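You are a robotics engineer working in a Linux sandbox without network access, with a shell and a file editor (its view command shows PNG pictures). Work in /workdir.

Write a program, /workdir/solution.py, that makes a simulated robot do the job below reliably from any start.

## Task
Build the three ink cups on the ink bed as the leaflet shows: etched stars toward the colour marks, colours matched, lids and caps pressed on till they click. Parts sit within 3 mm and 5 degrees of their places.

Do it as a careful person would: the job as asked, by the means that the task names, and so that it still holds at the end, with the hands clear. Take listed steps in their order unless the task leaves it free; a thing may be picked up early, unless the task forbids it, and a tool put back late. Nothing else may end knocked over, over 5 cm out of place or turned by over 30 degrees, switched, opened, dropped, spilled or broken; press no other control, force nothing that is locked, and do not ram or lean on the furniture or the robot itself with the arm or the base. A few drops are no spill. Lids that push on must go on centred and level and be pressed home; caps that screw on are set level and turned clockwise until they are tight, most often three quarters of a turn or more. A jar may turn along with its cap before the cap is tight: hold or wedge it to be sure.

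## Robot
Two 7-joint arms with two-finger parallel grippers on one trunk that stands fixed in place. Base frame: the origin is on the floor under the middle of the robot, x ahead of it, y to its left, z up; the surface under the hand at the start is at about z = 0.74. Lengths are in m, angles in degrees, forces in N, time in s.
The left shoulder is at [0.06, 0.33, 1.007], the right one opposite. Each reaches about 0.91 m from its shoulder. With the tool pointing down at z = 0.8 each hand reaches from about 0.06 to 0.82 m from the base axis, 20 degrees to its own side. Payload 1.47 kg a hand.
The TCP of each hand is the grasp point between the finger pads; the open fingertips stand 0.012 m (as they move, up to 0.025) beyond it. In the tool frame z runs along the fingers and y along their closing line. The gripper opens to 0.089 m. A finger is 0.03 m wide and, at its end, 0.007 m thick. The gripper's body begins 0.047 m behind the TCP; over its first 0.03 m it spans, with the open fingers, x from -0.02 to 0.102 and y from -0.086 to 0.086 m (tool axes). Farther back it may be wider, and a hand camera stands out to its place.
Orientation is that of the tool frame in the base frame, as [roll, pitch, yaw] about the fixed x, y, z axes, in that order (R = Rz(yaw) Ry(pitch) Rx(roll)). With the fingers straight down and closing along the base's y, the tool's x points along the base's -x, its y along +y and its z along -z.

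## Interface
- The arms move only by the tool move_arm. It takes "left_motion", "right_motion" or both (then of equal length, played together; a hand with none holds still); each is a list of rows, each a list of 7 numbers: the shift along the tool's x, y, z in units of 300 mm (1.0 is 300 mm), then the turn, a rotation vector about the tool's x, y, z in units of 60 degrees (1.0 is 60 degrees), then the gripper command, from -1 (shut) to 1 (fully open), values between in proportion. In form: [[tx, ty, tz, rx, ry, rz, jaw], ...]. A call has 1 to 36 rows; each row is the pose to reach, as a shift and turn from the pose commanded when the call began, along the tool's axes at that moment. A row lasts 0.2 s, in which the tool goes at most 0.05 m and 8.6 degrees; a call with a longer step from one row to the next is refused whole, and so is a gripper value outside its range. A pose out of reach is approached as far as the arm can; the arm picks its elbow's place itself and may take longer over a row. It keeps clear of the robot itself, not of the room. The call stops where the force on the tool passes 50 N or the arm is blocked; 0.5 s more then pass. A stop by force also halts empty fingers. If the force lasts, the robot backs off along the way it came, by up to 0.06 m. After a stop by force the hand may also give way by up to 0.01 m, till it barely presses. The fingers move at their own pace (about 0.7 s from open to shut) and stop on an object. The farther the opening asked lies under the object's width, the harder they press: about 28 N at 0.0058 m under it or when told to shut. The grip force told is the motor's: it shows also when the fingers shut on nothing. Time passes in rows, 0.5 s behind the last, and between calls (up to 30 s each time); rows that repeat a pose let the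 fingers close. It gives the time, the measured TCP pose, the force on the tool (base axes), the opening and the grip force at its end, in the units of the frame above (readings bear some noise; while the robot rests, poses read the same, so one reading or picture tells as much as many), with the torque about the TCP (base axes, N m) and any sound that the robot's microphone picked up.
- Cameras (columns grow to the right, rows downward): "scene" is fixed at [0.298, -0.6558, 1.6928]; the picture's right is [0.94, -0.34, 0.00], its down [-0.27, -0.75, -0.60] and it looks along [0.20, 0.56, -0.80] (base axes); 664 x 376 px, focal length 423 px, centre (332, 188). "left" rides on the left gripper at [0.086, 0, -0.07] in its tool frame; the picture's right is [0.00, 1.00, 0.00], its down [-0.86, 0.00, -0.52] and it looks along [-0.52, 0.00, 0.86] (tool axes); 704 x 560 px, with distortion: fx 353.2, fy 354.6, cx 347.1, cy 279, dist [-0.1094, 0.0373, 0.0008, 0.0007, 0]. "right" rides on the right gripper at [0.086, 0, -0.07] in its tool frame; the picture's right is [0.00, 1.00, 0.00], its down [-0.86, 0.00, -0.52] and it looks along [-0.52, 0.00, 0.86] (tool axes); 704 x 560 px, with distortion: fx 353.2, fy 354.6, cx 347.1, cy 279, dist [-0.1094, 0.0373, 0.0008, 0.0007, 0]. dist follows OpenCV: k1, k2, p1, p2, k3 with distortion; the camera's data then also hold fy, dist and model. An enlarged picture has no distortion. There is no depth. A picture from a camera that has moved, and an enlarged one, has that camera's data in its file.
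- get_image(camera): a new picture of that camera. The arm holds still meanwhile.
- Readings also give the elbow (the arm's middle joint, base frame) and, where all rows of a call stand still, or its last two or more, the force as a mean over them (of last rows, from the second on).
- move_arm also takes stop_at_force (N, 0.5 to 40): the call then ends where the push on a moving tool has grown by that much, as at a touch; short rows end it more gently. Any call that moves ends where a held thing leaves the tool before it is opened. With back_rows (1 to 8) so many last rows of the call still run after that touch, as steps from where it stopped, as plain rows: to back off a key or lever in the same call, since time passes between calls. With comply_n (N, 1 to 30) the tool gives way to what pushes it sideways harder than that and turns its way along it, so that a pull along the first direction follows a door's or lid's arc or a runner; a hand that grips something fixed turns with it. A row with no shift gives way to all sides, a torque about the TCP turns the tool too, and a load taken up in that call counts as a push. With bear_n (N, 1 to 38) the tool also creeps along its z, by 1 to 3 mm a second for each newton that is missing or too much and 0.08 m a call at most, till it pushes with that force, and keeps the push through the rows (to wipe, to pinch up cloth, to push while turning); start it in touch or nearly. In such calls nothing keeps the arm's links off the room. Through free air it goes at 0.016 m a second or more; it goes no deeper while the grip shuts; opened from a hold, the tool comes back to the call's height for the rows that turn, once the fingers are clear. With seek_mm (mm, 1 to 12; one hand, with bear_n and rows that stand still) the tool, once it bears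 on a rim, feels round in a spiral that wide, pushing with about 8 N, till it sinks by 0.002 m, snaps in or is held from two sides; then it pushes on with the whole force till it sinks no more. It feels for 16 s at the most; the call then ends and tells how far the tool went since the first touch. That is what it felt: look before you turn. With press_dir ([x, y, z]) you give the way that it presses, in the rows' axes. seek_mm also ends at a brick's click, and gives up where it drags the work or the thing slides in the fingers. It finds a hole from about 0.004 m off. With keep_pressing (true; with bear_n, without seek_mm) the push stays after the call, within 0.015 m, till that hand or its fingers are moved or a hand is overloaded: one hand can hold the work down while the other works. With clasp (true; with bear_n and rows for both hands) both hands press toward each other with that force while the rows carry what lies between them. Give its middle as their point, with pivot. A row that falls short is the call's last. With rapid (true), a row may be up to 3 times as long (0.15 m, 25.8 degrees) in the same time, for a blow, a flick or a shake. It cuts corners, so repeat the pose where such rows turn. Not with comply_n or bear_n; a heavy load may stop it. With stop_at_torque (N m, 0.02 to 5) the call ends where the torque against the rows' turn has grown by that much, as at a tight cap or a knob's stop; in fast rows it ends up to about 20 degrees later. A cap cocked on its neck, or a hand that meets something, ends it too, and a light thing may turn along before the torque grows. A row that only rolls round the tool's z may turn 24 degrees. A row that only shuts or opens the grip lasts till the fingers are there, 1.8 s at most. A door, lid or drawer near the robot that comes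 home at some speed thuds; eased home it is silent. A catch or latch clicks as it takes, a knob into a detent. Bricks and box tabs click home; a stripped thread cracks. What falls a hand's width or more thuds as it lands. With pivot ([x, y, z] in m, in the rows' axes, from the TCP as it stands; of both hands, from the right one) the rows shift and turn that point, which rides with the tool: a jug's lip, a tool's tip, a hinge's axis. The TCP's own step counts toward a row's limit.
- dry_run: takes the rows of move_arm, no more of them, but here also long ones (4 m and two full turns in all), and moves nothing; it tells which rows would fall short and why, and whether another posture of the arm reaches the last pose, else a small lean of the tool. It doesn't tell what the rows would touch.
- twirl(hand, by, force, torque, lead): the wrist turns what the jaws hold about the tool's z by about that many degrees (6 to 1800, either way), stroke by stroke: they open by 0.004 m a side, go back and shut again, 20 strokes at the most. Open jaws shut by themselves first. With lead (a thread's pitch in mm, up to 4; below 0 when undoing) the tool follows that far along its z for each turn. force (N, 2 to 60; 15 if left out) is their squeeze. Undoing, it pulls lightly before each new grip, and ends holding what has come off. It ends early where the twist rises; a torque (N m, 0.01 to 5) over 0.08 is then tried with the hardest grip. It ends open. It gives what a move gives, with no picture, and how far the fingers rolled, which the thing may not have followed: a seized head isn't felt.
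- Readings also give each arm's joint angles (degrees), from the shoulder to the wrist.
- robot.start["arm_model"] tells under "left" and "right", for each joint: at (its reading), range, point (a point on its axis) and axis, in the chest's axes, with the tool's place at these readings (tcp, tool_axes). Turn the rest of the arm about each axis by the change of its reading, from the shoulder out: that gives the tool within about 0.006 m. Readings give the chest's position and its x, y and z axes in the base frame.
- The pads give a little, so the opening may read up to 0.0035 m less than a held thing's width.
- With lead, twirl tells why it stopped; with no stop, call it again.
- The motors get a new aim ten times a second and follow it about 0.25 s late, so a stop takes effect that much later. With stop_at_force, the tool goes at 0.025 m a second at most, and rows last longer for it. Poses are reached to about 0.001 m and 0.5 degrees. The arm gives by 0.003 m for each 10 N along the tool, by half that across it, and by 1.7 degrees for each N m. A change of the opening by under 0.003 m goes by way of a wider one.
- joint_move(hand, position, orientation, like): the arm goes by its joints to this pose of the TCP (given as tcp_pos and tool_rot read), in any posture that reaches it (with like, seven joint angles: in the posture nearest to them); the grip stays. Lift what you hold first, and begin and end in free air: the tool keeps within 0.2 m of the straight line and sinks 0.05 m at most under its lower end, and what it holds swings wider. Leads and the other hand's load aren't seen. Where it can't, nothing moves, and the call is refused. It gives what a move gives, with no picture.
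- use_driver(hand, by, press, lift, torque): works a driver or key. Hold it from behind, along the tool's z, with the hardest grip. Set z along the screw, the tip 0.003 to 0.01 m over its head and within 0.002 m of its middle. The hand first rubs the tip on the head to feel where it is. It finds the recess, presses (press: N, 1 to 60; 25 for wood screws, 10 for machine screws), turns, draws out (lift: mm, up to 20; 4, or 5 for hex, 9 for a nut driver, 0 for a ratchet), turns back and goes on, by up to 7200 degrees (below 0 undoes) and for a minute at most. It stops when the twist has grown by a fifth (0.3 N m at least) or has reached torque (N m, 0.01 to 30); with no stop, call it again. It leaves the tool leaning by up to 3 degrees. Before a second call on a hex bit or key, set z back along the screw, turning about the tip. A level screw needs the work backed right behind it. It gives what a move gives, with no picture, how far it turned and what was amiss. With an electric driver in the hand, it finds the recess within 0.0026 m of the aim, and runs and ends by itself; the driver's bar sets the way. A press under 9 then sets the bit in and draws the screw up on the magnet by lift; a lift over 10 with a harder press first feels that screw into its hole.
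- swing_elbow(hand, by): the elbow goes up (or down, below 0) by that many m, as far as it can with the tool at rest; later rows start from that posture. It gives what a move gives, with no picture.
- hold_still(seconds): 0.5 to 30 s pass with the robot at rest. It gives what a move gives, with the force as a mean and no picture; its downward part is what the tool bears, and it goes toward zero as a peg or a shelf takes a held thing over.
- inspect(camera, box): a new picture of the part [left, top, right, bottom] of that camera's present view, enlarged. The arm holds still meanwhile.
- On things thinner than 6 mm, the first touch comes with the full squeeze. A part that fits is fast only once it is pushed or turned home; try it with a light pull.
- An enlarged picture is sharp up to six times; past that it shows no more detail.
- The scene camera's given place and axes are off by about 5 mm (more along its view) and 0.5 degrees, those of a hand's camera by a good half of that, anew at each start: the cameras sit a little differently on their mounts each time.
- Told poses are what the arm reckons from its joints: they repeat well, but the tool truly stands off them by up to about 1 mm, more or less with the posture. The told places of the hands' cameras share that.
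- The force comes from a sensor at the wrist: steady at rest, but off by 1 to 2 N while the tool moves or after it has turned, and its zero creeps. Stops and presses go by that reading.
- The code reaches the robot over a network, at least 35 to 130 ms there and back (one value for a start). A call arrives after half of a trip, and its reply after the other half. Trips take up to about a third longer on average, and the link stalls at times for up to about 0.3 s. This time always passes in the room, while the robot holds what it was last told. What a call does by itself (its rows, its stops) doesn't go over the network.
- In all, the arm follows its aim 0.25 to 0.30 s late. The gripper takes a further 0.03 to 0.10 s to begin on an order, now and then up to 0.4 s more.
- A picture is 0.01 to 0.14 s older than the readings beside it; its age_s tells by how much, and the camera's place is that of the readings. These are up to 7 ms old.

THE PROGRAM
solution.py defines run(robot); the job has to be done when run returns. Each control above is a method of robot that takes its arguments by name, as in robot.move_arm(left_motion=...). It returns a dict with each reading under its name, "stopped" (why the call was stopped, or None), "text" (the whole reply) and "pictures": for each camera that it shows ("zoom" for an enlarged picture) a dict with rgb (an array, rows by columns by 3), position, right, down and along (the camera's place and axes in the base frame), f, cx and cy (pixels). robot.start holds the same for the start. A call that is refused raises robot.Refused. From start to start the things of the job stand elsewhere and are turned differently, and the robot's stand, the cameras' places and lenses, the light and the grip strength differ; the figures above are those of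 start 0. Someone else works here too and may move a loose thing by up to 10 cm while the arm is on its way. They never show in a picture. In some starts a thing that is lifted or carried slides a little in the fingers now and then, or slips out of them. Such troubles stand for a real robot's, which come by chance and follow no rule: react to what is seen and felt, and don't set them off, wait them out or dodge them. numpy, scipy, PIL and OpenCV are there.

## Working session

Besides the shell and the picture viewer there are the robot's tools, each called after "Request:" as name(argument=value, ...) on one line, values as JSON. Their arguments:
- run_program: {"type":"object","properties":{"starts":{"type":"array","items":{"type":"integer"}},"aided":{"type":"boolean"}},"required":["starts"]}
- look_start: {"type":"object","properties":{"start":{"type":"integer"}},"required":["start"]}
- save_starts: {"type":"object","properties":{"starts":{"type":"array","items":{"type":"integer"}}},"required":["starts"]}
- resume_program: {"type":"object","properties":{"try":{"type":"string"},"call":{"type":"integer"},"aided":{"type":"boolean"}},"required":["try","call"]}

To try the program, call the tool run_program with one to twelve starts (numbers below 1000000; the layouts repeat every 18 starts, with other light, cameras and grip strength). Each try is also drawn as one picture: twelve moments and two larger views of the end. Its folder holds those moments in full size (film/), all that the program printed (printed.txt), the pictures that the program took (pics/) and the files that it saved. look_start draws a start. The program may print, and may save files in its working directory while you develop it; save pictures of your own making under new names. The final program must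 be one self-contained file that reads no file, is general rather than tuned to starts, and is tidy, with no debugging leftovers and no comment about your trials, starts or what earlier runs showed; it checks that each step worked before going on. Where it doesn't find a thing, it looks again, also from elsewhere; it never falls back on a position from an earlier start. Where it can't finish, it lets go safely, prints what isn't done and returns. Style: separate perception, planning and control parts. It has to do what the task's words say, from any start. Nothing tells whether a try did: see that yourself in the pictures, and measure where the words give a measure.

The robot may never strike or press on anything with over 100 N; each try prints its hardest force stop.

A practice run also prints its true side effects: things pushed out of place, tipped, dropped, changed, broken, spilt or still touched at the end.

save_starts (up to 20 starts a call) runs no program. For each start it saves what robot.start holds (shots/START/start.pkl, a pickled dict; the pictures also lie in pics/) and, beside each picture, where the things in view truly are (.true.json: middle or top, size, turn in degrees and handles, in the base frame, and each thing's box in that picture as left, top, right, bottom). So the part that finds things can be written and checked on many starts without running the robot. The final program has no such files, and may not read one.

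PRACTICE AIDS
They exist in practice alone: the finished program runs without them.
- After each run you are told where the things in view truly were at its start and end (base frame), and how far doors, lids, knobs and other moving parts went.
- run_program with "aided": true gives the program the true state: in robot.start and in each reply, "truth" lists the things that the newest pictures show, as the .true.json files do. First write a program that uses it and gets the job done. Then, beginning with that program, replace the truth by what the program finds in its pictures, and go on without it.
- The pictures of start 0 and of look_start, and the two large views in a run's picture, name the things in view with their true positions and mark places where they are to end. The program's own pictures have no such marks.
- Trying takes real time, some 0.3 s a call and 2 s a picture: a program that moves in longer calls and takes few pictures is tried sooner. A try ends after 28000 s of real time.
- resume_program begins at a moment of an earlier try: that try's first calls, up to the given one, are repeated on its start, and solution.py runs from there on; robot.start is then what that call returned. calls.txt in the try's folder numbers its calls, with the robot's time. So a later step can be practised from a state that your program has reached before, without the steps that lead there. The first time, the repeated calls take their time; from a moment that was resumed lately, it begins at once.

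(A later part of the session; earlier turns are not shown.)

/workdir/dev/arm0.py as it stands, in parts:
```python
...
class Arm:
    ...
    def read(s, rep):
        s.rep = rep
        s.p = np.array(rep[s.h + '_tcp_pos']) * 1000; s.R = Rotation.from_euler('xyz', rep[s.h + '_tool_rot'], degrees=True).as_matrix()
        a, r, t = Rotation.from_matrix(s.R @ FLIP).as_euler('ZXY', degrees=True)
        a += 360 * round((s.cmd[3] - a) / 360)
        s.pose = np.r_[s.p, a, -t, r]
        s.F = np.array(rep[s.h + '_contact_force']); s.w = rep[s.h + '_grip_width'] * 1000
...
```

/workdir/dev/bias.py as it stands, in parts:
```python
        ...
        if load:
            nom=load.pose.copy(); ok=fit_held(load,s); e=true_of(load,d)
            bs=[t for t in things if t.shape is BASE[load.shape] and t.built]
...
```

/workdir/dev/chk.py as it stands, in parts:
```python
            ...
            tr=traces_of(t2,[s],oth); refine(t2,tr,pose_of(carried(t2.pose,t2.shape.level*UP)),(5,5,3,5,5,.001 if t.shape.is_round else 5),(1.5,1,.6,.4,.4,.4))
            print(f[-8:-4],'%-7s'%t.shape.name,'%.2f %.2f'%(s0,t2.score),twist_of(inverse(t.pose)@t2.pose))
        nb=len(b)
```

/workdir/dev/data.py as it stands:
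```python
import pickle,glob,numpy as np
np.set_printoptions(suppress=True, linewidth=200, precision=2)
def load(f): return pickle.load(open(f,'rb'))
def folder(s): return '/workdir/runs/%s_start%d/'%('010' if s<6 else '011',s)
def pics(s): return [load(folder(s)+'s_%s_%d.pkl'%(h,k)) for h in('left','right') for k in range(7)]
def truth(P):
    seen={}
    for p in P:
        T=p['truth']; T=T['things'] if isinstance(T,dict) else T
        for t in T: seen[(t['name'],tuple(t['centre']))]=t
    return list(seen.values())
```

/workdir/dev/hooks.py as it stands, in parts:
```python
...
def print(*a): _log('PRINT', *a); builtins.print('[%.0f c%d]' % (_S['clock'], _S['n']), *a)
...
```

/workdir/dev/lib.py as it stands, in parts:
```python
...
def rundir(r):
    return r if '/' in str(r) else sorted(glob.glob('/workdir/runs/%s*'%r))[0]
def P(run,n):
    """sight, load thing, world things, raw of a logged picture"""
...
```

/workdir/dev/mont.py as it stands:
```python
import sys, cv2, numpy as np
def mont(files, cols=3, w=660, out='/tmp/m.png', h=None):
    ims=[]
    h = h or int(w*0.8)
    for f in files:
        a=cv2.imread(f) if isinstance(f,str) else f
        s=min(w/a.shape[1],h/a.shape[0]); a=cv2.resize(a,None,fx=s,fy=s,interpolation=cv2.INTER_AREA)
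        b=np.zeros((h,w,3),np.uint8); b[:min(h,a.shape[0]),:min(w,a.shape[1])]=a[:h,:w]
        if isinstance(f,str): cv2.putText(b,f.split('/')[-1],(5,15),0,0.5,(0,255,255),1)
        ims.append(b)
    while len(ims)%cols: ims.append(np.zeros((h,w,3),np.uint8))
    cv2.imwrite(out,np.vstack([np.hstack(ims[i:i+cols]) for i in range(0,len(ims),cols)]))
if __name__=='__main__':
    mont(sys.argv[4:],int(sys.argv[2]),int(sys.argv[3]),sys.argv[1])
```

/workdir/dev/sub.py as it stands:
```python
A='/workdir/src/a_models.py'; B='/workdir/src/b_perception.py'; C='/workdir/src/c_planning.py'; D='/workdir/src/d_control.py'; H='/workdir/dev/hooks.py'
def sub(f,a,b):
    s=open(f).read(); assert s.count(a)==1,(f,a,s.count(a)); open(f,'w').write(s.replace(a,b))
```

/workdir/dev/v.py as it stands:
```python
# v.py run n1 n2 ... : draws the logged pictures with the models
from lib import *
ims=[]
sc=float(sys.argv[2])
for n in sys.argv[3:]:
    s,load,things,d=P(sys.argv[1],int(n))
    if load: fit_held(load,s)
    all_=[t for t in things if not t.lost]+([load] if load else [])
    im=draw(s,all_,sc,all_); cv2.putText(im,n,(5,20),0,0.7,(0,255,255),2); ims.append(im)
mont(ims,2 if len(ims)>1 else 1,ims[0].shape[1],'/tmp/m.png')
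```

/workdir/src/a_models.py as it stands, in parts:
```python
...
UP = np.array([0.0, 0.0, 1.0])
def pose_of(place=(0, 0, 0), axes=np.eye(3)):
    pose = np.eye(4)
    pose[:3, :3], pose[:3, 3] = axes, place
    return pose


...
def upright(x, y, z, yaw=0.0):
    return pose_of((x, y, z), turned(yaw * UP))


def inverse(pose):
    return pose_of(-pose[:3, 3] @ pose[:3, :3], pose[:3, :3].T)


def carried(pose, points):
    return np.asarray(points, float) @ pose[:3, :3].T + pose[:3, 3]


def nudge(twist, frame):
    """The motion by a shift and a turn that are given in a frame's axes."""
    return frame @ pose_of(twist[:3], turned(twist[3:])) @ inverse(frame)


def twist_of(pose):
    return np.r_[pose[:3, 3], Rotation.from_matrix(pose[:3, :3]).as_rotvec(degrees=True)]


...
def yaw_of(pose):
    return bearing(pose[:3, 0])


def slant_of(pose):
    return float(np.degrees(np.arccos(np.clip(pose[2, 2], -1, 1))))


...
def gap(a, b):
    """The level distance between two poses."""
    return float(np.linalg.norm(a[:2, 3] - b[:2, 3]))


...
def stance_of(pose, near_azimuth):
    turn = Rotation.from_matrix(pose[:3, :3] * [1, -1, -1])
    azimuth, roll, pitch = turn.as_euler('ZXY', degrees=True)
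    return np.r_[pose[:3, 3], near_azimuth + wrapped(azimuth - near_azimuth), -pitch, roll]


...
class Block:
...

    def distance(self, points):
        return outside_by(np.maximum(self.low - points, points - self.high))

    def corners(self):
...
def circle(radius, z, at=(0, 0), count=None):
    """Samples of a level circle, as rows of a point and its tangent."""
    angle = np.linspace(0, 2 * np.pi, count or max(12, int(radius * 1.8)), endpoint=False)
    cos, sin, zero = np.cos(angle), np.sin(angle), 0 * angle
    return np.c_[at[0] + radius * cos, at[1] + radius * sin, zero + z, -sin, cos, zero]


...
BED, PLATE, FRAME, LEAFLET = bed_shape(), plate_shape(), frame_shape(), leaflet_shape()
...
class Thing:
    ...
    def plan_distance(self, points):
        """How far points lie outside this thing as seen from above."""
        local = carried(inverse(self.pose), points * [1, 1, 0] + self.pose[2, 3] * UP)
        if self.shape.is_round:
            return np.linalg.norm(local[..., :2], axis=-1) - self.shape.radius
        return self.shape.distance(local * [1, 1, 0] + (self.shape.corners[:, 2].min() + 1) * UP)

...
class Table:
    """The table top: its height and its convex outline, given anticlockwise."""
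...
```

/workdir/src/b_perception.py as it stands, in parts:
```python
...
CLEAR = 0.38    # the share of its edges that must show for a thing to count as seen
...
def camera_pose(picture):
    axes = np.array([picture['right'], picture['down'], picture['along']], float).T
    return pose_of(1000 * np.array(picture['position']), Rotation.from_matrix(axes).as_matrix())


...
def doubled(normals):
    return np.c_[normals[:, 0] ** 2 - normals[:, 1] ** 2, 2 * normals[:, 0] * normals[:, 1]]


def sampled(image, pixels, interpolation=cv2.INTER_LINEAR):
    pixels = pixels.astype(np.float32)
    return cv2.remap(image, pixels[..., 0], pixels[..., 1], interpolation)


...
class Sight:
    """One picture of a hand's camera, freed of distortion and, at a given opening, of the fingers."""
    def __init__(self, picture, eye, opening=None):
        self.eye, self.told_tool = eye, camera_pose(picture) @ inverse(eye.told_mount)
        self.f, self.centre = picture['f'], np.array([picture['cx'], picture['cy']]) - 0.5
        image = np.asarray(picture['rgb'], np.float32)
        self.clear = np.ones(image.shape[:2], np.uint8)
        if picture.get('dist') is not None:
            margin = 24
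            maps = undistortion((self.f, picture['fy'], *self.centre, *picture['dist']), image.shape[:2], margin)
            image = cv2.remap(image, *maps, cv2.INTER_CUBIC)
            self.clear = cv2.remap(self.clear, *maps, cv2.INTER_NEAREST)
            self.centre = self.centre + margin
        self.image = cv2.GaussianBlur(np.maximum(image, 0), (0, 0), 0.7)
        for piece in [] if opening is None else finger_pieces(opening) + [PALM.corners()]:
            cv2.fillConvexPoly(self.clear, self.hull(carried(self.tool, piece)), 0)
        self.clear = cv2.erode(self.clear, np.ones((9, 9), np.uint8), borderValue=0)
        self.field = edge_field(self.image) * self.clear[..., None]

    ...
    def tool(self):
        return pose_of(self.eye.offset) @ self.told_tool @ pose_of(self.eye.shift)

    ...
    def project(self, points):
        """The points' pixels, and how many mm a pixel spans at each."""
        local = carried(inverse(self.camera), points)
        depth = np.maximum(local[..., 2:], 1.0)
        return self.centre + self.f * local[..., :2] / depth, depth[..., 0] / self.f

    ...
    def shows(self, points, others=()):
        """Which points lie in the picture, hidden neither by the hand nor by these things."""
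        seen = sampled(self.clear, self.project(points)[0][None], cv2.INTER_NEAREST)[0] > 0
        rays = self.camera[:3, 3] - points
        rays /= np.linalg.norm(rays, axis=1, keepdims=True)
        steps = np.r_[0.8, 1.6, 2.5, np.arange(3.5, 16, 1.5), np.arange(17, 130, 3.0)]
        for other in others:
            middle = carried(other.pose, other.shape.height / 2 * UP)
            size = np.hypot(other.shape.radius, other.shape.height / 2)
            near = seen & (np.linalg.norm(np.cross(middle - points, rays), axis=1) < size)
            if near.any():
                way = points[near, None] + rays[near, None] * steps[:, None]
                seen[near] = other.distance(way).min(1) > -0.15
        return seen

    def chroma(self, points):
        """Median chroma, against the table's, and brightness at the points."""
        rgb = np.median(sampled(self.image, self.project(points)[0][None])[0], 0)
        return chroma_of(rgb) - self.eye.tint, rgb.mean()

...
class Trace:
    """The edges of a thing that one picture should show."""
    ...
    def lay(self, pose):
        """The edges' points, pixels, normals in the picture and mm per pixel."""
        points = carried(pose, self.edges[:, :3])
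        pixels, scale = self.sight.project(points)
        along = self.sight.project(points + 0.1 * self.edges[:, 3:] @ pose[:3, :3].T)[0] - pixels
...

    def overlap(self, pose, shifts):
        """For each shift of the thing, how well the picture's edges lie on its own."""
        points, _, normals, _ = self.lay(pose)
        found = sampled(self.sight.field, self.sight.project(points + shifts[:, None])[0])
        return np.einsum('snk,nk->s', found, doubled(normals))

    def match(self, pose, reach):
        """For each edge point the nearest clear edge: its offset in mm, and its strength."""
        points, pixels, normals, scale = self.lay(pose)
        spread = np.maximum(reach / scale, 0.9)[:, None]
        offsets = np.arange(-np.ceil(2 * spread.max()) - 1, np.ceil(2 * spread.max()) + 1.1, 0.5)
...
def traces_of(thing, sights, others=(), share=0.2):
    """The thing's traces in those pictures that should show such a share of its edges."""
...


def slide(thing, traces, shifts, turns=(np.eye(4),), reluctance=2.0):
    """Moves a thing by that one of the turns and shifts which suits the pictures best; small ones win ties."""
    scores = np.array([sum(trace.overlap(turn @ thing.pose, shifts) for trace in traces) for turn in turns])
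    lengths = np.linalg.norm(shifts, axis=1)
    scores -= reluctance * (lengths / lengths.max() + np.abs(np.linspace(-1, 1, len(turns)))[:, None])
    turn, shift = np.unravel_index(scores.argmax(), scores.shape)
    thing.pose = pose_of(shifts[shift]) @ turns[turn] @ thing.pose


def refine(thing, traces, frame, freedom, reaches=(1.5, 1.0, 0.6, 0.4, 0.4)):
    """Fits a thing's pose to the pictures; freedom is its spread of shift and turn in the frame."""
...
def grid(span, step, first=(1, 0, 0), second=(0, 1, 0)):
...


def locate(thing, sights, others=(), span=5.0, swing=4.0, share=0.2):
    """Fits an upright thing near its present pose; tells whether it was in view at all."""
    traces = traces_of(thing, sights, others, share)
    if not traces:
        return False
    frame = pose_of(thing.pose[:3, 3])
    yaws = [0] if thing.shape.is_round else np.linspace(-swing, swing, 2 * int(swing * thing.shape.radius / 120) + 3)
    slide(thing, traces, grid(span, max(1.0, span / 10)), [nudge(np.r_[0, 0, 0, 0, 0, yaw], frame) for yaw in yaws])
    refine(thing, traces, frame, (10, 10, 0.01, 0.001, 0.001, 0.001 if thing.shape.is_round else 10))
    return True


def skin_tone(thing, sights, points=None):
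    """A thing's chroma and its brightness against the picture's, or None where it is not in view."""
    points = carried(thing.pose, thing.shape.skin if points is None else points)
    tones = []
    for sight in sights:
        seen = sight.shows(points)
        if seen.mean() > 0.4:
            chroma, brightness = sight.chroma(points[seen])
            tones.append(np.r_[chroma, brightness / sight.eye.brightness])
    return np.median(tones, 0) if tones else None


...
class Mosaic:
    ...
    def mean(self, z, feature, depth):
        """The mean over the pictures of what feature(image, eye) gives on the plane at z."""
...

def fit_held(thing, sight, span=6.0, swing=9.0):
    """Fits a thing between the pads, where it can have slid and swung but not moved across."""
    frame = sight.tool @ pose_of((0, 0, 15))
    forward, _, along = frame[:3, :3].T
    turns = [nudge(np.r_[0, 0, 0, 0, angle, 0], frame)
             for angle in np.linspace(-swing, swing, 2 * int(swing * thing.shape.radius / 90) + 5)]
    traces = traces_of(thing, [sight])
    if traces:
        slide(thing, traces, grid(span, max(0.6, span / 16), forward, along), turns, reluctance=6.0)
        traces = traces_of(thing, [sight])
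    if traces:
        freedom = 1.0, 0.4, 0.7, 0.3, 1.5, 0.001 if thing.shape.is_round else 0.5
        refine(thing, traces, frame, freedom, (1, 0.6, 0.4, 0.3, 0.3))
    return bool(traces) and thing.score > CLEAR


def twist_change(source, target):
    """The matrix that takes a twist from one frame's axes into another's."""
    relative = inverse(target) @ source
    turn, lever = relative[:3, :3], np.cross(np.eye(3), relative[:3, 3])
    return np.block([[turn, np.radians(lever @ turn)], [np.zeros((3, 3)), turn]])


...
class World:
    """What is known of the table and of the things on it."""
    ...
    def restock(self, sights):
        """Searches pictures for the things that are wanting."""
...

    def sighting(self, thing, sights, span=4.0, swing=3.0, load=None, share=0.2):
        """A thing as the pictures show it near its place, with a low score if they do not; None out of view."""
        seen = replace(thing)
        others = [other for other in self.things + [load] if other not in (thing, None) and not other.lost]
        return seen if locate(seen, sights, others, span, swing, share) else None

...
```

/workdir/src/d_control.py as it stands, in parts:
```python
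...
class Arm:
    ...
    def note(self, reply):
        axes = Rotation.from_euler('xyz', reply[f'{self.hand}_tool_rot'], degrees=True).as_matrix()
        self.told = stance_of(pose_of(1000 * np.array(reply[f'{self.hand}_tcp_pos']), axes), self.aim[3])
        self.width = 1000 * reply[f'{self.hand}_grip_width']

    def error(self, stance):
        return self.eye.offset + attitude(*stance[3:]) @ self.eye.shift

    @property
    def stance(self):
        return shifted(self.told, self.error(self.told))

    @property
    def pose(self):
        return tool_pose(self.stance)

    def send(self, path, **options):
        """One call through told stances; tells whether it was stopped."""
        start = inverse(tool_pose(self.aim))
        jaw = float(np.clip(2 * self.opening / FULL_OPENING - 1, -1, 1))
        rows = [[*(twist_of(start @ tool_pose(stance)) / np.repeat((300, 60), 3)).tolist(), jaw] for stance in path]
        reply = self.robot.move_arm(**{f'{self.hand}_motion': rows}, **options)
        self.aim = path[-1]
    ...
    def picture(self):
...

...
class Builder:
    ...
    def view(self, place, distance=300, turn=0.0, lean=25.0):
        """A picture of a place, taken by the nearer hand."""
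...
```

View /tmp/m.png

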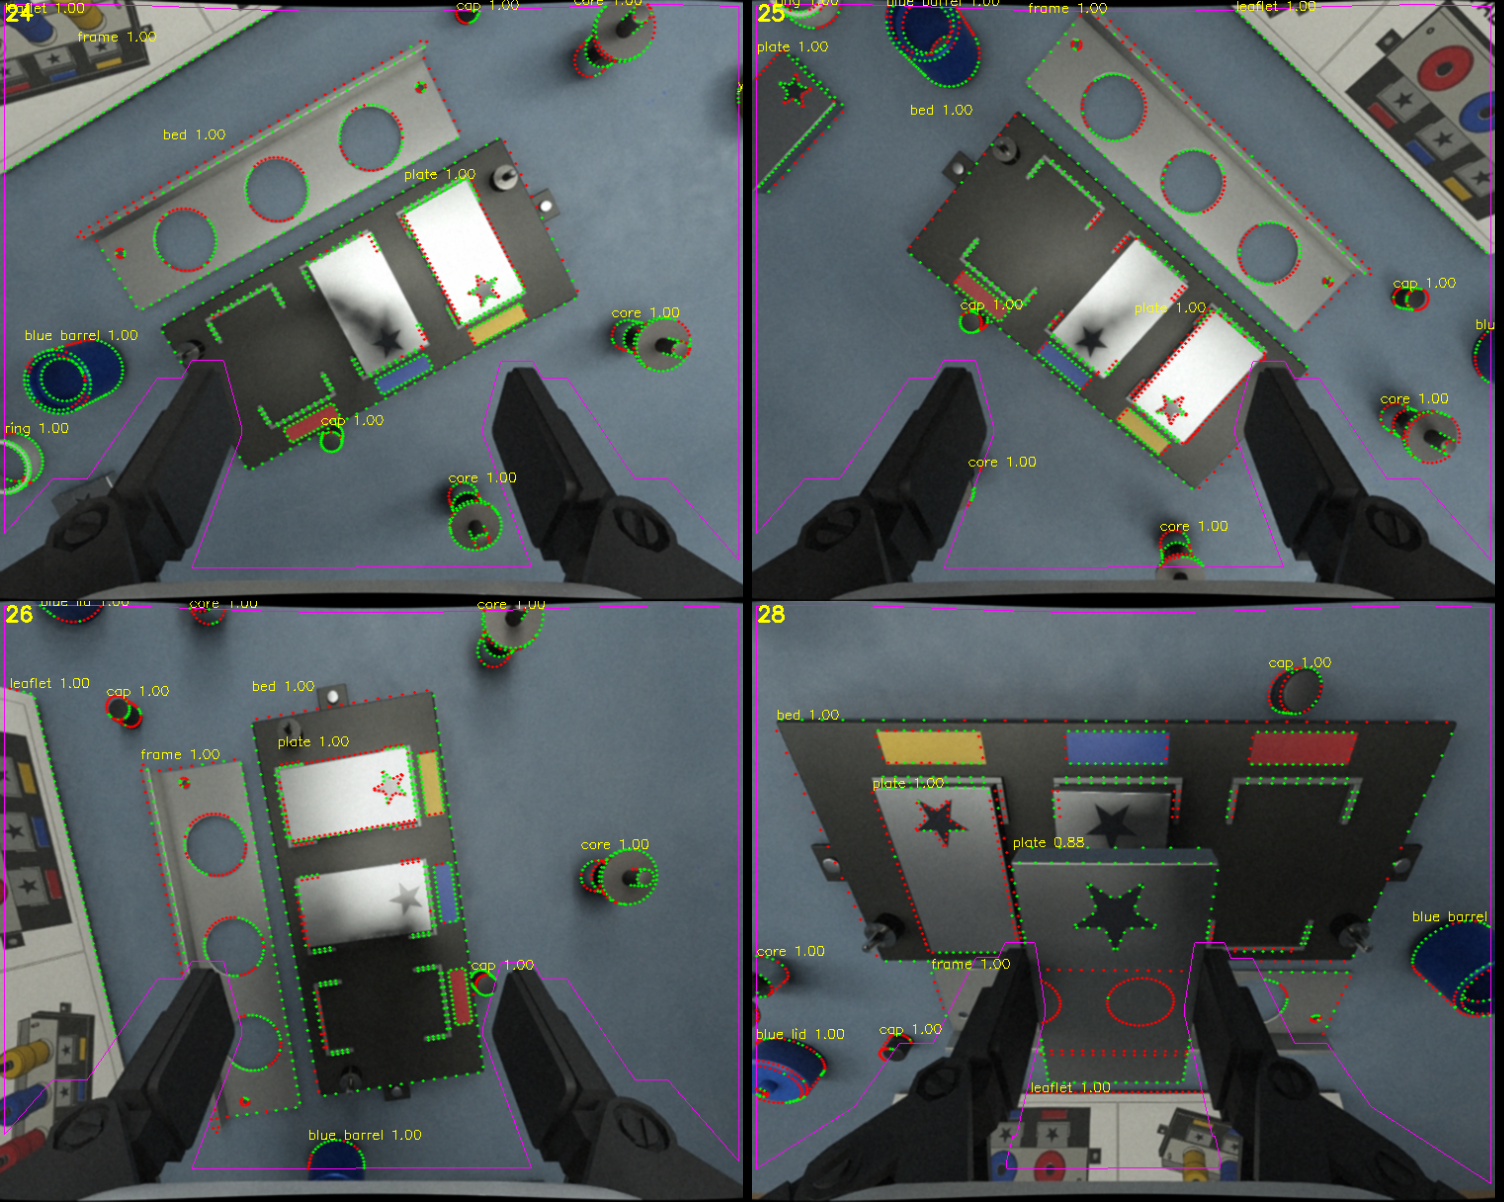

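```bash
cd /workdir/dev && python3 - <<'EOF'
from sub import *
# --- perception
sub(B,"""        steps = np.r_[0.8, 1.6, 2.5, np.arange(3.5, 16, 1.5), np.arange(17, 130, 3.0)]
        for other in others:
            middle = carried(other.pose, other.shape.height / 2 * UP)
            size = np.hypot(other.shape.radius, other.shape.height / 2)
            near = seen & (np.linalg.norm(np.cross(middle - points, rays), axis=1) < size)
            if near.any():
                way = points[near, None] + rays[near, None] * steps[:, None]
                seen[near] = other.distance(way).min(1) > -0.15
        return seen
""","""        for other in others:
            size = np.hypot(other.shape.radius, other.shape.height / 2)
            near = np.flatnonzero(seen & (np.linalg.norm(np.cross(other.middle - points, rays), axis=1) < size))
            gone = np.full(len(near), 0.8)
            for stride in np.linspace(0.8, 1.8, 30):
                if not len(near):
                    break
                distance = other.distance(points[near] + rays[near] * gone[:, None])
                seen[near] = distance > -0.15
                going = seen[near] & (gone < 400)
                near, gone = near[going], (gone + distance + stride)[going]
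        return seen
""")
sub(A,"""    def distance(self, points):
        return self.shape.distance(carried(inverse(self.pose), points))
""","""    @property
    def middle(self):
        return carried(self.pose, self.shape.height / 2 * UP)

    def distance(self, points):
        return self.shape.distance(carried(inverse(self.pose), points))
""")
sub(B,'''def slide(thing, traces, shifts, turns=(np.eye(4),), reluctance=2.0):
    """Moves a thing by that one of the turns and shifts which suits the pictures best; small ones win ties."""
    scores = np.array([sum(trace.overlap(turn @ thing.pose, shifts) for trace in traces) for turn in turns])
    lengths = np.linalg.norm(shifts, axis=1)
    scores -= reluctance * (lengths / lengths.max() + np.abs(np.linspace(-1, 1, len(turns)))[:, None])
''','''def slide(thing, traces, shifts, turns=(np.eye(4),), reluctance=2.0):
    """Moves a thing by that one of the turns and shifts which suits the pictures best; small ones win ties."""
    scores = np.array([sum(trace.overlap(turn @ thing.pose, shifts) for trace in traces) for turn in turns])
    lengths = np.linalg.norm(shifts, axis=1)
    angles = np.linalg.norm([twist_of(turn)[3:] for turn in turns], axis=1, keepdims=True)
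    scores -= reluctance * (lengths / lengths.max() + angles / max(angles.max(), 1))
''')
sub(B,'''def skin_tone(''','''def settle(thing, sights, others=(), tilts=()):
    """Fits a thing's height and tilt too, trying these tilts first; tells whether it was in view at all."""
    traces = traces_of(thing, sights, others)
    frame = thing.pose @ pose_of(thing.shape.level * UP)
    if traces and tilts:
        axes = circle(1, 0, count=12)[:, :3]
        turns = [nudge(np.r_[0, 0, 0, tilt * axis], frame) for tilt in tilts for axis in axes] + [np.eye(4)]
        slide(thing, traces, np.vstack([grid(2.6, 1.3) + z * UP for z in np.arange(-4.5, 5, 1.5)]), turns)
        return settle(thing, sights, others)
    if traces:
        refine(thing, traces, frame, (5, 5, 3, 5, 5, 0.001 if thing.shape.is_round else 5))
    return bool(traces)


def find_fallen(thing, sights, levels, others):
    """The thing as it lies, perhaps askew, near its present pose on or between levels; None if it is not there."""
    shape, options = thing.shape, []
    yaws = [0] if shape.is_round else np.linspace(-18, 18, 2 * int(shape.radius / 8) + 1)
    for z in levels:
        option = Thing(shape, upright(*thing.pose[:2, 3], z, yaw_of(thing.pose)))
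        turns = [nudge(yaw * np.r_[0, 0, 0, UP], option.pose) for yaw in yaws]
        traces = traces_of(option, sights)
        if traces:
            slide(option, traces, grid(60 if shape.is_round else 36, 1.2), turns)
        if traces and settle(option, sights, others, (3, 7, 12, 18)) and settle(option, sights, others, (2, 4)):
            if all(gap(option.pose, other.pose) > shape.radius / 2 for other in others if other.shape is shape):
                options.append(option)
    return max((option for option in options if option.score > CLEAR + 0.1), key=lambda o: o.score, default=None)


def skin_tone(''')
s=open(B).read()
a=s.index("def fit_held"); b=s.index("def twist_change")
s=s[:a]+'''def fit_held(thing, sight, span, swing):
    """Fits a thing between the pads, where it can have slid and swung but not moved across."""
    frame = sight.tool @ pose_of((0, 0, 15))
    forward, _, along = frame[:3, :3].T
    turns = [nudge(np.r_[0, 0, 0, 0, angle, 0], frame)
             for angle in np.linspace(-swing, swing, 2 * int(swing * thing.shape.radius / 90) + 5)]
    shifts = grid(span, min(span / 10, 1.0), forward, along)
    traces = traces_of(thing, [sight])
    if traces:
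        slide(thing, traces, shifts[np.abs(shifts @ along) < 16], turns, reluctance=12.0)
        traces = traces_of(thing, [sight])
    if traces:
        freedom = 1.0, 0.4, 0.5, 0.3, 1.5, 0.001 if thing.shape.is_round else 0.5
        refine(thing, traces, frame, freedom, (1, 0.6, 0.4, 0.3, 0.3))
    return bool(traces) and thing.score > CLEAR


'''+s[b:]
a=s.index("    def sighting(self")
s=s[:a]+'''    def others(self, thing):
        return [other for other in self.things if other is not thing and not other.lost]

    def sighting(self, thing, sights, span=4.0, swing=3.0, load=(), share=0.2):
        """A thing as the pictures show it near its place, with a low score if they do not; None out of view."""
        seen = replace(thing)
        return seen if locate(seen, sights, self.others(thing) + list(load), span, swing, share) else None

    def review(self, sights):
        """Notes which loose parts in view are gone from their places, and searches for them."""
        gone = False
        for thing in self.things:
            if not thing.built and thing.shape is not LEAFLET and not thing.lost:
                seen = self.sighting(thing, sights, share=0.5)
                thing.lost = seen is not None and seen.score < CLEAR
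                gone |= thing.lost
        if gone:
            self.restock(sights)

    def is_off_table(self, thing):
        return thing.pose[2, 3] > self.table.z + 3 or slant_of(thing.pose) > 3

    def search_levels(self, thing, sights):
        """Searches for a lost thing at all heights at which it may have come to rest."""
        top = max([self.table.z + 8] + [other.pose[2, 3] + other.shape.height + 4 for other in self.others(thing)
                                       if other.plan_distance(thing.middle) < thing.shape.radius + 30
                                       and other.shape is not LEAFLET])
        found = find_fallen(thing, sights, np.arange(self.table.z, top, 3.5), self.others(thing))
        if found is not None:
            thing.pose, thing.lost = found.pose, False
'''
open(B,'w').write(s)
sub(B,"""        points, _, normals, _ = self.lay(pose)
        found = sampled(self.sight.field, self.sight.project(points + shifts[:, None])[0])
        return np.einsum('snk,nk->s', found, doubled(normals))
""","""        points, _, normals, _ = self.lay(pose)
        camera = self.sight.camera
        points, shifts = carried(inverse(camera), points).astype(np.float32), shifts @ camera[:3, :3]
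        x, y, depth = (points[:, k] + shifts[:, k, None].astype(np.float32) for k in range(3))
        scale, (column, row) = self.sight.f / np.maximum(depth, 1), self.sight.centre.tolist()
        found = cv2.remap(self.sight.field, column + x * scale, row + y * scale, cv2.INTER_LINEAR)
        return found.reshape(len(shifts), -1) @ doubled(normals).ravel().astype(np.float32)
""")
sub(B,"self.f, self.centre = picture['f'], np.array","self.f, self.centre = float(picture['f']), np.array")
EOF
cat > t12.py <<'EOF'
from lib import *
np.set_printoptions(suppress=True,precision=1,linewidth=200)
L=[P('014_start6',n) for n in (24,25,26)]
things=L[0][2]; S=[l[0] for l in L]
w=World.__new__(World); w.things=things; w.bed=things[0]; w.table=Table(*L[0][3]['table'])
t=[t for t in things if t.lost][0]; print(t,t.pose[:3,3])
for k in (3,2):
    t.lost=True; t.pose=upright(651,1,768,0); t0=time.time(); w.search_levels(t,S[:k]); print(time.time()-t0,t.lost,twist_of(t.pose))
print([x for x in L[0][3]['truth'] if 'plate' in x['name']])
for n in (56,59,62):
    s,load,things,d=P('014_start4',n); nom=replace(load); fit_held(load,s,6,9); print(load.score,twist_of(inverse(nom.pose)@load.pose))
s,load,things,d=P('014_start4',24); nom=replace(load)
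for sp in ((6,9),(45,45)):
    load=replace(nom); t0=time.time(); fit_held(load,s,*sp); print(time.time()-t0,load.score,twist_of(inverse(nom.pose)@load.pose))
EOF
python3 t12.py; sed -i 's/fit_held(load,s)/fit_held(load,s,6,9)/' v.py bias.py
```

```text
plate [650.9   0.9 739.3]
3.3023681640625 False [650.6  -3.  757.4  -0.2  -0.9  -1.1]
2.0769290924072266 False [650.5  -3.2 756.7  -1.1  -0.6  -1.1]
[{'name': 'etched plate', 'centre': [0.651, -0.004, 0.765], 'size': [0.056, 0.1, 0.01], 'yaw': -91.0, 'tilt': 0, 'foot_top_z': [0.76, 0.77]}, {'name': 'etched plate', 'centre': [0.58, 0.305, 0.745], 'size': [0.056, 0.1, 0.01], 'yaw': 85.0, 'tilt': 0, 'foot_top_z': [0.74, 0.75]}, {'name': 'etched plate', 'centre': [0.65, -0.088, 0.761], 'size': [0.056, 0.1, 0.01], 'yaw': -89.0, 'tilt': 0, 'foot_top_z': [0.756, 0.766]}]
0.5839017492430258 [-1.1 -0.1  1.2 -0.1 -0.1  0. ]
0.6073485481199624 [-1.7  0.  -0.   0.  -0.1  0. ]
0.5667944968914751 [-1.3 -0.2  0.6 -0.1  0.4  0. ]
0.011919021606445312 0.8841078322798708 [-2.  -0.1  0.1  0.   0.1 -0. ]
0.1526937484741211 0.8819596523943432 [-2.  -0.1  0.1  0.   0.1 -0. ]
```

```bash
cd /workdir/dev && cat > t13.py <<'EOF'
from lib import *
np.set_printoptions(suppress=True,precision=2,linewidth=200)
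run=sys.argv[1]
bed=[t for t in P(run,25)[2] if t.shape is BED][0]; eyes={}
for n in range(19,40):
    s,_,_,d=P(run,n); eyes[d['hand']]=s.eye
print(twist_of(bed.pose))
for n in range(1,int(sys.argv[2])):
    s,load,things,d=P(run,n); s=Sight(d,eyes[d['hand']],d['width'])
    t=replace(bed); oth=[o for o in things if o.shape is not BED and not o.lost]+([load] if load else [])
    if not locate(t,[s],oth,3,0.5,0.3): continue
    s0=t.score; tr=traces_of(t,[s],oth); refine(t,tr,pose_of(t.pose[:3,3]),(5,5,5,2,2,2))
    print(n,d['hand'][0],stance_of(s.tool,0).round(),'%.2f %.2f'%(s0,t.score),twist_of(inverse(bed.pose)@t.pose))
EOF
python3 t13.py 014_start6 36
```

```text
[650.15  -0.21 755.29   0.     0.    -0.05]
2 l [382. 129. 954.  -0.  31.  -0.] 0.90 0.93 [-0.19  0.48 -0.33  0.21 -0.03  0.12]
3 l [563. 131. 955.   0.  31.  -0.] 0.91 0.93 [-0.    0.05  0.57  0.04  0.07 -0.03]
4 l [742. 130. 955.  -0.  31.  -0.] 0.83 0.88 [-1.13 -0.69 -1.51 -0.34  0.21  0.03]
8 r [ 382. -129.  954.    0.   31.   -0.] 0.92 0.92 [-0.09 -0.19 -0.43  0.08  0.58  0.06]
9 r [ 563. -131.  955.   -0.   31.   -0.] 0.94 0.95 [ 0.07 -0.2   0.31 -0.15  0.18 -0.01]
10 r [ 742. -131.  955.   -0.   31.   -0.] 0.87 0.88 [-0.21  0.15 -0.31  0.18  0.03 -0.02]
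13 l [663.  66. 894.  60.   8.   0.] 0.92 0.93 [ 0.16  0.17 -0.27  0.16  0.27 -0.07]
14 l [671.  43. 895. -20.   8.   0.] 0.86 0.86 [ 0.22 -0.39  0.05 -0.03  0.07 -0.04]
15 l [ 654.   50.  896. -100.   15.    0.] 0.92 0.93 [ 0.15  0.04  0.31 -0.09  0.15  0.03]
16 r [664. -66. 894. -60.   8.  -0.] 0.92 0.93 [ 0.21  0.01 -0.07 -0.05  0.34  0.  ]
17 r [670. -44. 895.  20.   8.  -0.] 0.87 0.87 [-0.51  0.15 -0.49  0.03  0.23  0.1 ]
18 r [653. -50. 895. 100.  15.  -0.] 0.96 0.96 [ 0.12  0.13 -0.01  0.04  0.21 -0.01]
20 r [651. -90. 864.  -0.  -0.  -0.] 0.84 0.85 [ 0.19 -0.54 -0.03 -0.03  0.26 -0.07]
21 r [650. -87. 863.   1.  -1.  -1.] 0.82 0.86 [-0.05 -0.07 -0.62 -0.05  0.25 -0.02]
23 l [650.  -1. 863.   0.  -0.  -0.] 0.56 0.79 [ 0.22  0.95 -1.42  0.05  0.11  0.08]
24 l [636.   9. 938. -29.  25.   0.] 0.83 0.90 [-0.24  0.67 -1.15 -0.1   0.19  0.11]
25 l [638. -11. 938.  41.  25.   0.] 0.84 0.89 [-0.2   1.1  -0.95  0.13  0.19  0.07]
26 l [653.  17. 937. -99.  25.   0.] 0.76 0.85 [-0.26  1.04 -1.31 -0.17  0.49  0.16]
28 l [650.  -0. 864. 180.   0.  -0.] 0.63 0.79 [ 0.31  1.   -1.06  0.04  0.43  0.12]
29 l [650.   1. 865. 180.  -0.   0.] 0.59 0.80 [-0.35  1.19 -1.6   0.06  0.46  0.13]
30 l [650.   1. 864. 180.   1.   0.] 0.57 0.79 [-0.07  1.15 -2.05  0.09  0.5   0.11]
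31 l [652.   0. 864. 180.   1.  -0.] 0.59 0.80 [-0.17  1.12 -1.63  0.05  0.44  0.08]
32 l [519. -79. 847. -90.   1.   0.] 0.51 0.64 [-0.55  0.64 -0.97 -0.28  0.43  0.05]
33 l [637.   9. 937. -29.  25.  -0.] 0.82 0.89 [-0.02  0.86 -1.2  -0.07  0.17  0.09]
34 l [639. -11. 937.  41.  25.   0.] 0.88 0.89 [ 0.46  1.32 -0.41 -0.03  0.4   0.25]
35 l [654.  17. 938. -99.  25.  -0.] 0.77 0.86 [-0.33  0.67 -1.29 -0.18  0.41  0.13]
```

```bash
cd /workdir/dev && python3 - <<'EOF'
from sub import *
sub(B,"""        self.eye, self.told_tool = eye, camera_pose(picture) @ inverse(eye.told_mount)
""","""        self.eye, self.told_tool = eye, camera_pose(picture) @ inverse(eye.told_mount)
        self.correction = np.eye(4)     # for the arm's error in this very posture
""")
sub(B,"return pose_of(self.eye.offset) @ self.told_tool","return self.correction @ pose_of(self.eye.offset) @ self.told_tool")
sub(B,"def locate(thing, sights, others=(), span=5.0, swing=4.0, share=0.2):","def locate(thing, sights, others=(), span=5.0, swing=4.0, share=0.2, rise=0.01):")
sub(B,"(10, 10, 0.01, 0.001, 0.001, 0.001 if","(10, 10, rise, 0.001, 0.001, 0.001 if")
sub(B,"""        seen = replace(thing)
        return seen if locate(seen, sights, self.others(thing) + list(load), span, swing, share) else None
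""","""        seen, rise = replace(thing), 0.3 if thing.built else 1.0
        return seen if locate(seen, sights, self.others(thing) + list(load), span, swing, share, rise) else None

    def anchor(self, sight, load=()):
        \"\"\"Corrects a picture's pose by the bed, which is bolted down, if that shows well in it.\"\"\"
        seen = replace(self.bed)
        traces = traces_of(seen, [sight], self.others(self.bed) + list(load), 0.12)
        if traces:
            slide(seen, traces, np.vstack([grid(3, 0.75) + z * UP for z in (-1.5, 0, 1.5)]), reluctance=8.0)
            refine(seen, traces, sight.tool, (2, 2, 2, 0.3, 0.3, 0.3))
            if seen.score > 0.55:
                sight.correction = self.bed.pose @ inverse(seen.pose) @ sight.correction
""")
EOF
cat > t14.py <<'EOF'
from lib import *
np.set_printoptions(suppress=True,precision=2,linewidth=200)
def world_of(things,d):
    w=World.__new__(World); w.things=things; w.bed=things[0]; w.table=Table(*d['table']); return w
if __name__=='__main__':
  for f in sorted(glob.glob(rundir(sys.argv[1])+'/p*.pkl'))[20:int(sys.argv[2])]:
    s,load,things,d=P(sys.argv[1],int(f[-7:-4])); w=world_of(things,d); T=s.tool
    if gap(T,w.bed.pose)>250: continue
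    t0=time.time(); w.anchor(s,[load] if load else []); tr=Trace(s,w.bed,things[1:]+([load] if load else []))
    print(f[-7:-4],d['hand'][0],load and load.shape.name,stance_of(T,0)[3:].round(),'%.2f %.2f'%(len(tr.edges)/len(BED.edges),tr.match(w.bed.pose,0.4)[3].mean()),stance_of(s.tool,0)-stance_of(T,0),'%.2f'%(time.time()-t0))
EOF
python3 t14.py 014_start4 90; python3 t14.py 014_start6 32
```

```text
024 r plate [0. 0. 0.] 0.59 0.81 [-0.02 -0.14  0.09  0.02  0.07  0.02] 0.02
025 r None [ 0.  2. -1.] 0.73 0.84 [-0.17 -0.07  0.3   0.02  0.09  0.04] 0.03
029 l plate [-0. 10. -0.] 0.54 0.83 [ 0.09 -0.37  0.01 -0.01 -0.02  0.01] 0.03
030 l None [-1. 10.  0.] 0.63 0.84 [ 0.2  -0.27  0.02 -0.   -0.04  0.03] 0.03
032 l plate [-0.  0. -0.] 0.44 0.78 [-0.21 -0.34 -0.43  0.01  0.04  0.  ] 0.02
033 l None [-0.  0. -1.] 0.61 0.81 [-0.27 -0.21 -0.13 -0.04  0.03  0.01] 0.03
034 r None [ 94.   0. -18.] 0.11 0.54 [0. 0. 0. 0. 0. 0.] 0.01
035 r frame [90. -0.  0.] 0.05 0.31 [0. 0. 0. 0. 0. 0.] 0.01
036 r None [93. -1.  0.] 0.49 0.93 [ 0.06 -0.43 -0.12 -0.04  0.05 -0.03] 0.03
037 r None [40.  0.  0.] 0.22 0.75 [-0.1   0.36  0.17  0.03  0.05  0.02] 0.02
038 r ring [20.  0. -0.] 0.38 0.81 [ 0.84  0.05  0.31  0.05 -0.12 -0.01] 0.03
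039 r None [22. -0.  1.] 0.43 0.84 [ 0.87 -0.08 -0.01 -0.02 -0.1   0.06] 0.02
041 l ring [-20.  10.  -0.] 0.36 0.89 [-0.65 -0.32 -0.05 -0.03  0.06  0.09] 0.03
042 l None [-19.  10.  -1.] 0.41 0.87 [-0.75  0.01 -0.32 -0.01  0.13  0.02] 0.02
044 l ring [-10.  20.   0.] 0.40 0.91 [-0.41 -0.28 -0.46  0.01  0.09  0.02] 0.03
045 l None [-11.  21.  -0.] 0.40 0.91 [-0.3  -0.03 -0.62  0.01  0.03 -0.  ] 0.02
047 l barrel [-40.  28.  -0.] 0.19 0.91 [-0.15  0.06 -0.61 -0.04 -0.03  0.03] 0.02
048 l None [-39.  28.   0.] 0.41 0.87 [-0.24  0.18 -0.53 -0.04  0.05  0.08] 0.02
050 l barrel [-40.  20.  -0.] 0.34 0.88 [-0.17 -0.26 -0.15 -0.    0.02  0.1 ] 0.03
051 l None [-39.  20.  -0.] 0.53 0.94 [-0.24 -0.31 -0.07 -0.03  0.03  0.12] 0.03
052 r None [30. -0. -0.] 0.52 0.89 [-0.19 -0.45 -0.51  0.01  0.03 -0.04] 0.03
053 r barrel [30.  0. -0.] 0.20 0.87 [-0.71 -0.22 -0.88  0.01 -0.04 -0.08] 0.03
054 r None [30.  0. -0.] 0.39 0.90 [-0.83 -0.38 -1.03  0.03  0.02 -0.07] 0.03
055 r None [10. -0. -0.] 0.36 0.95 [-0.35  0.03 -0.78  0.03  0.02 -0.  ] 0.02
056 r core [30.  0.  0.] 0.37 0.88 [-0.88 -0.34 -1.03  0.04  0.01 -0.09] 0.03
057 r None [30. -0.  0.] 0.45 0.90 [-0.85 -0.39 -1.02  0.03  0.02 -0.13] 0.03
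059 r core [20. -0. -0.] 0.38 0.91 [-0.74 -0.04 -0.13  0.02  0.13 -0.12] 0.03
060 r None [20. -0.  0.] 0.43 0.91 [-1.06  0.1  -0.5  -0.01  0.14 -0.15] 0.03
062 r core [10.  0.  0.] 0.41 0.86 [-0.7  -0.5  -0.46 -0.08  0.15  0.04] 0.03
063 r None [11. -0. -0.] 0.48 0.88 [-1.09 -0.7  -0.59 -0.05  0.19  0.06] 0.03
065 r lid [30.  0.  0.] 0.20 0.89 [-0.7  -0.27 -0.74  0.02 -0.03 -0.07] 0.02
066 r None [30.  1.  0.] 0.39 0.88 [-0.72 -0.39 -1.08 -0.02 -0.03 -0.07] 0.03
067 r None [20. -0. -0.] 0.20 0.73 [-0.04  0.01  0.01  0.04 -0.    0.03] 0.01
068 r lid [30.  0.  0.] 0.29 0.87 [-0.83 -0.25 -0.68 -0.02  0.05 -0.04] 0.03
069 r None [30.  1.  1.] 0.48 0.89 [-0.91 -0.4  -0.36 -0.01  0.13 -0.06] 0.03
071 r lid [30.  0. -0.] 0.37 0.90 [-0.78 -0.45 -0.66 -0.05  0.09 -0.  ] 0.03
072 r None [31.  2. -0.] 0.45 0.92 [-1.03 -0.32 -0.62 -0.03  0.1  -0.04] 0.03
074 r cap [30. 10.  0.] 0.43 0.88 [-0.32 -0.7  -0.08 -0.02  0.05 -0.01] 0.03
075 r None [30. 10.  0.] 0.38 0.90 [-0.57 -0.38 -0.62 -0.06  0.01 -0.02] 0.03
077 r cap [20.  0. -0.] 0.44 0.90 [-0.94 -0.07 -0.53 -0.01  0.09 -0.1 ] 0.03
078 r None [20.  0.  0.] 0.44 0.87 [-0.9  -0.1  -0.39 -0.03  0.1  -0.12] 0.03
080 r cap [10. -0.  0.] 0.48 0.88 [-0.78 -0.31 -0.65 -0.01  0.14  0.04] 0.03
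081 r None [10. -0.  0.] 0.50 0.88 [-1.01 -0.42 -0.52 -0.02  0.13  0.06] 0.03
021 r None [ 1. -1. -1.] 0.77 0.86 [-0.22  0.02  0.51  0.03  0.18  0.03] 0.03
023 l plate [ 0. -0. -0.] 0.61 0.79 [-0.4  -0.85  1.47 -0.08  0.11 -0.06] 0.02
024 l None [-29.  25.   0.] 0.93 0.90 [-0.01 -0.82  1.08 -0.1   0.05  0.1 ] 0.03
025 l None [41. 25.  0.] 0.93 0.89 [-0.02 -0.73  0.95 -0.07 -0.02 -0.14] 0.03
026 l None [-99.  25.   0.] 0.95 0.85 [-0.27 -1.4   1.33 -0.15 -0.15  0.18] 0.03
028 l plate [180.   0.  -0.] 0.75 0.79 [-0.87 -0.97  1.07 -0.11 -0.28  0.02] 0.02
029 l plate [180.  -0.   0.] 0.76 0.79 [-0.26 -1.08  1.62 -0.12 -0.3   0.05] 0.02
030 l plate [180.   1.   0.] 0.75 0.79 [-0.62 -1.05  2.09 -0.11 -0.34  0.07] 0.02
031 l plate [180.   1.  -0.] 0.75 0.80 [-0.41 -1.05  1.65 -0.08 -0.3   0.04] 0.03
032 l plate [-90.   1.   0.] 0.46 0.65 [-0.26 -0.77  0.61 -0.1  -0.12  0.27] 0.02
```

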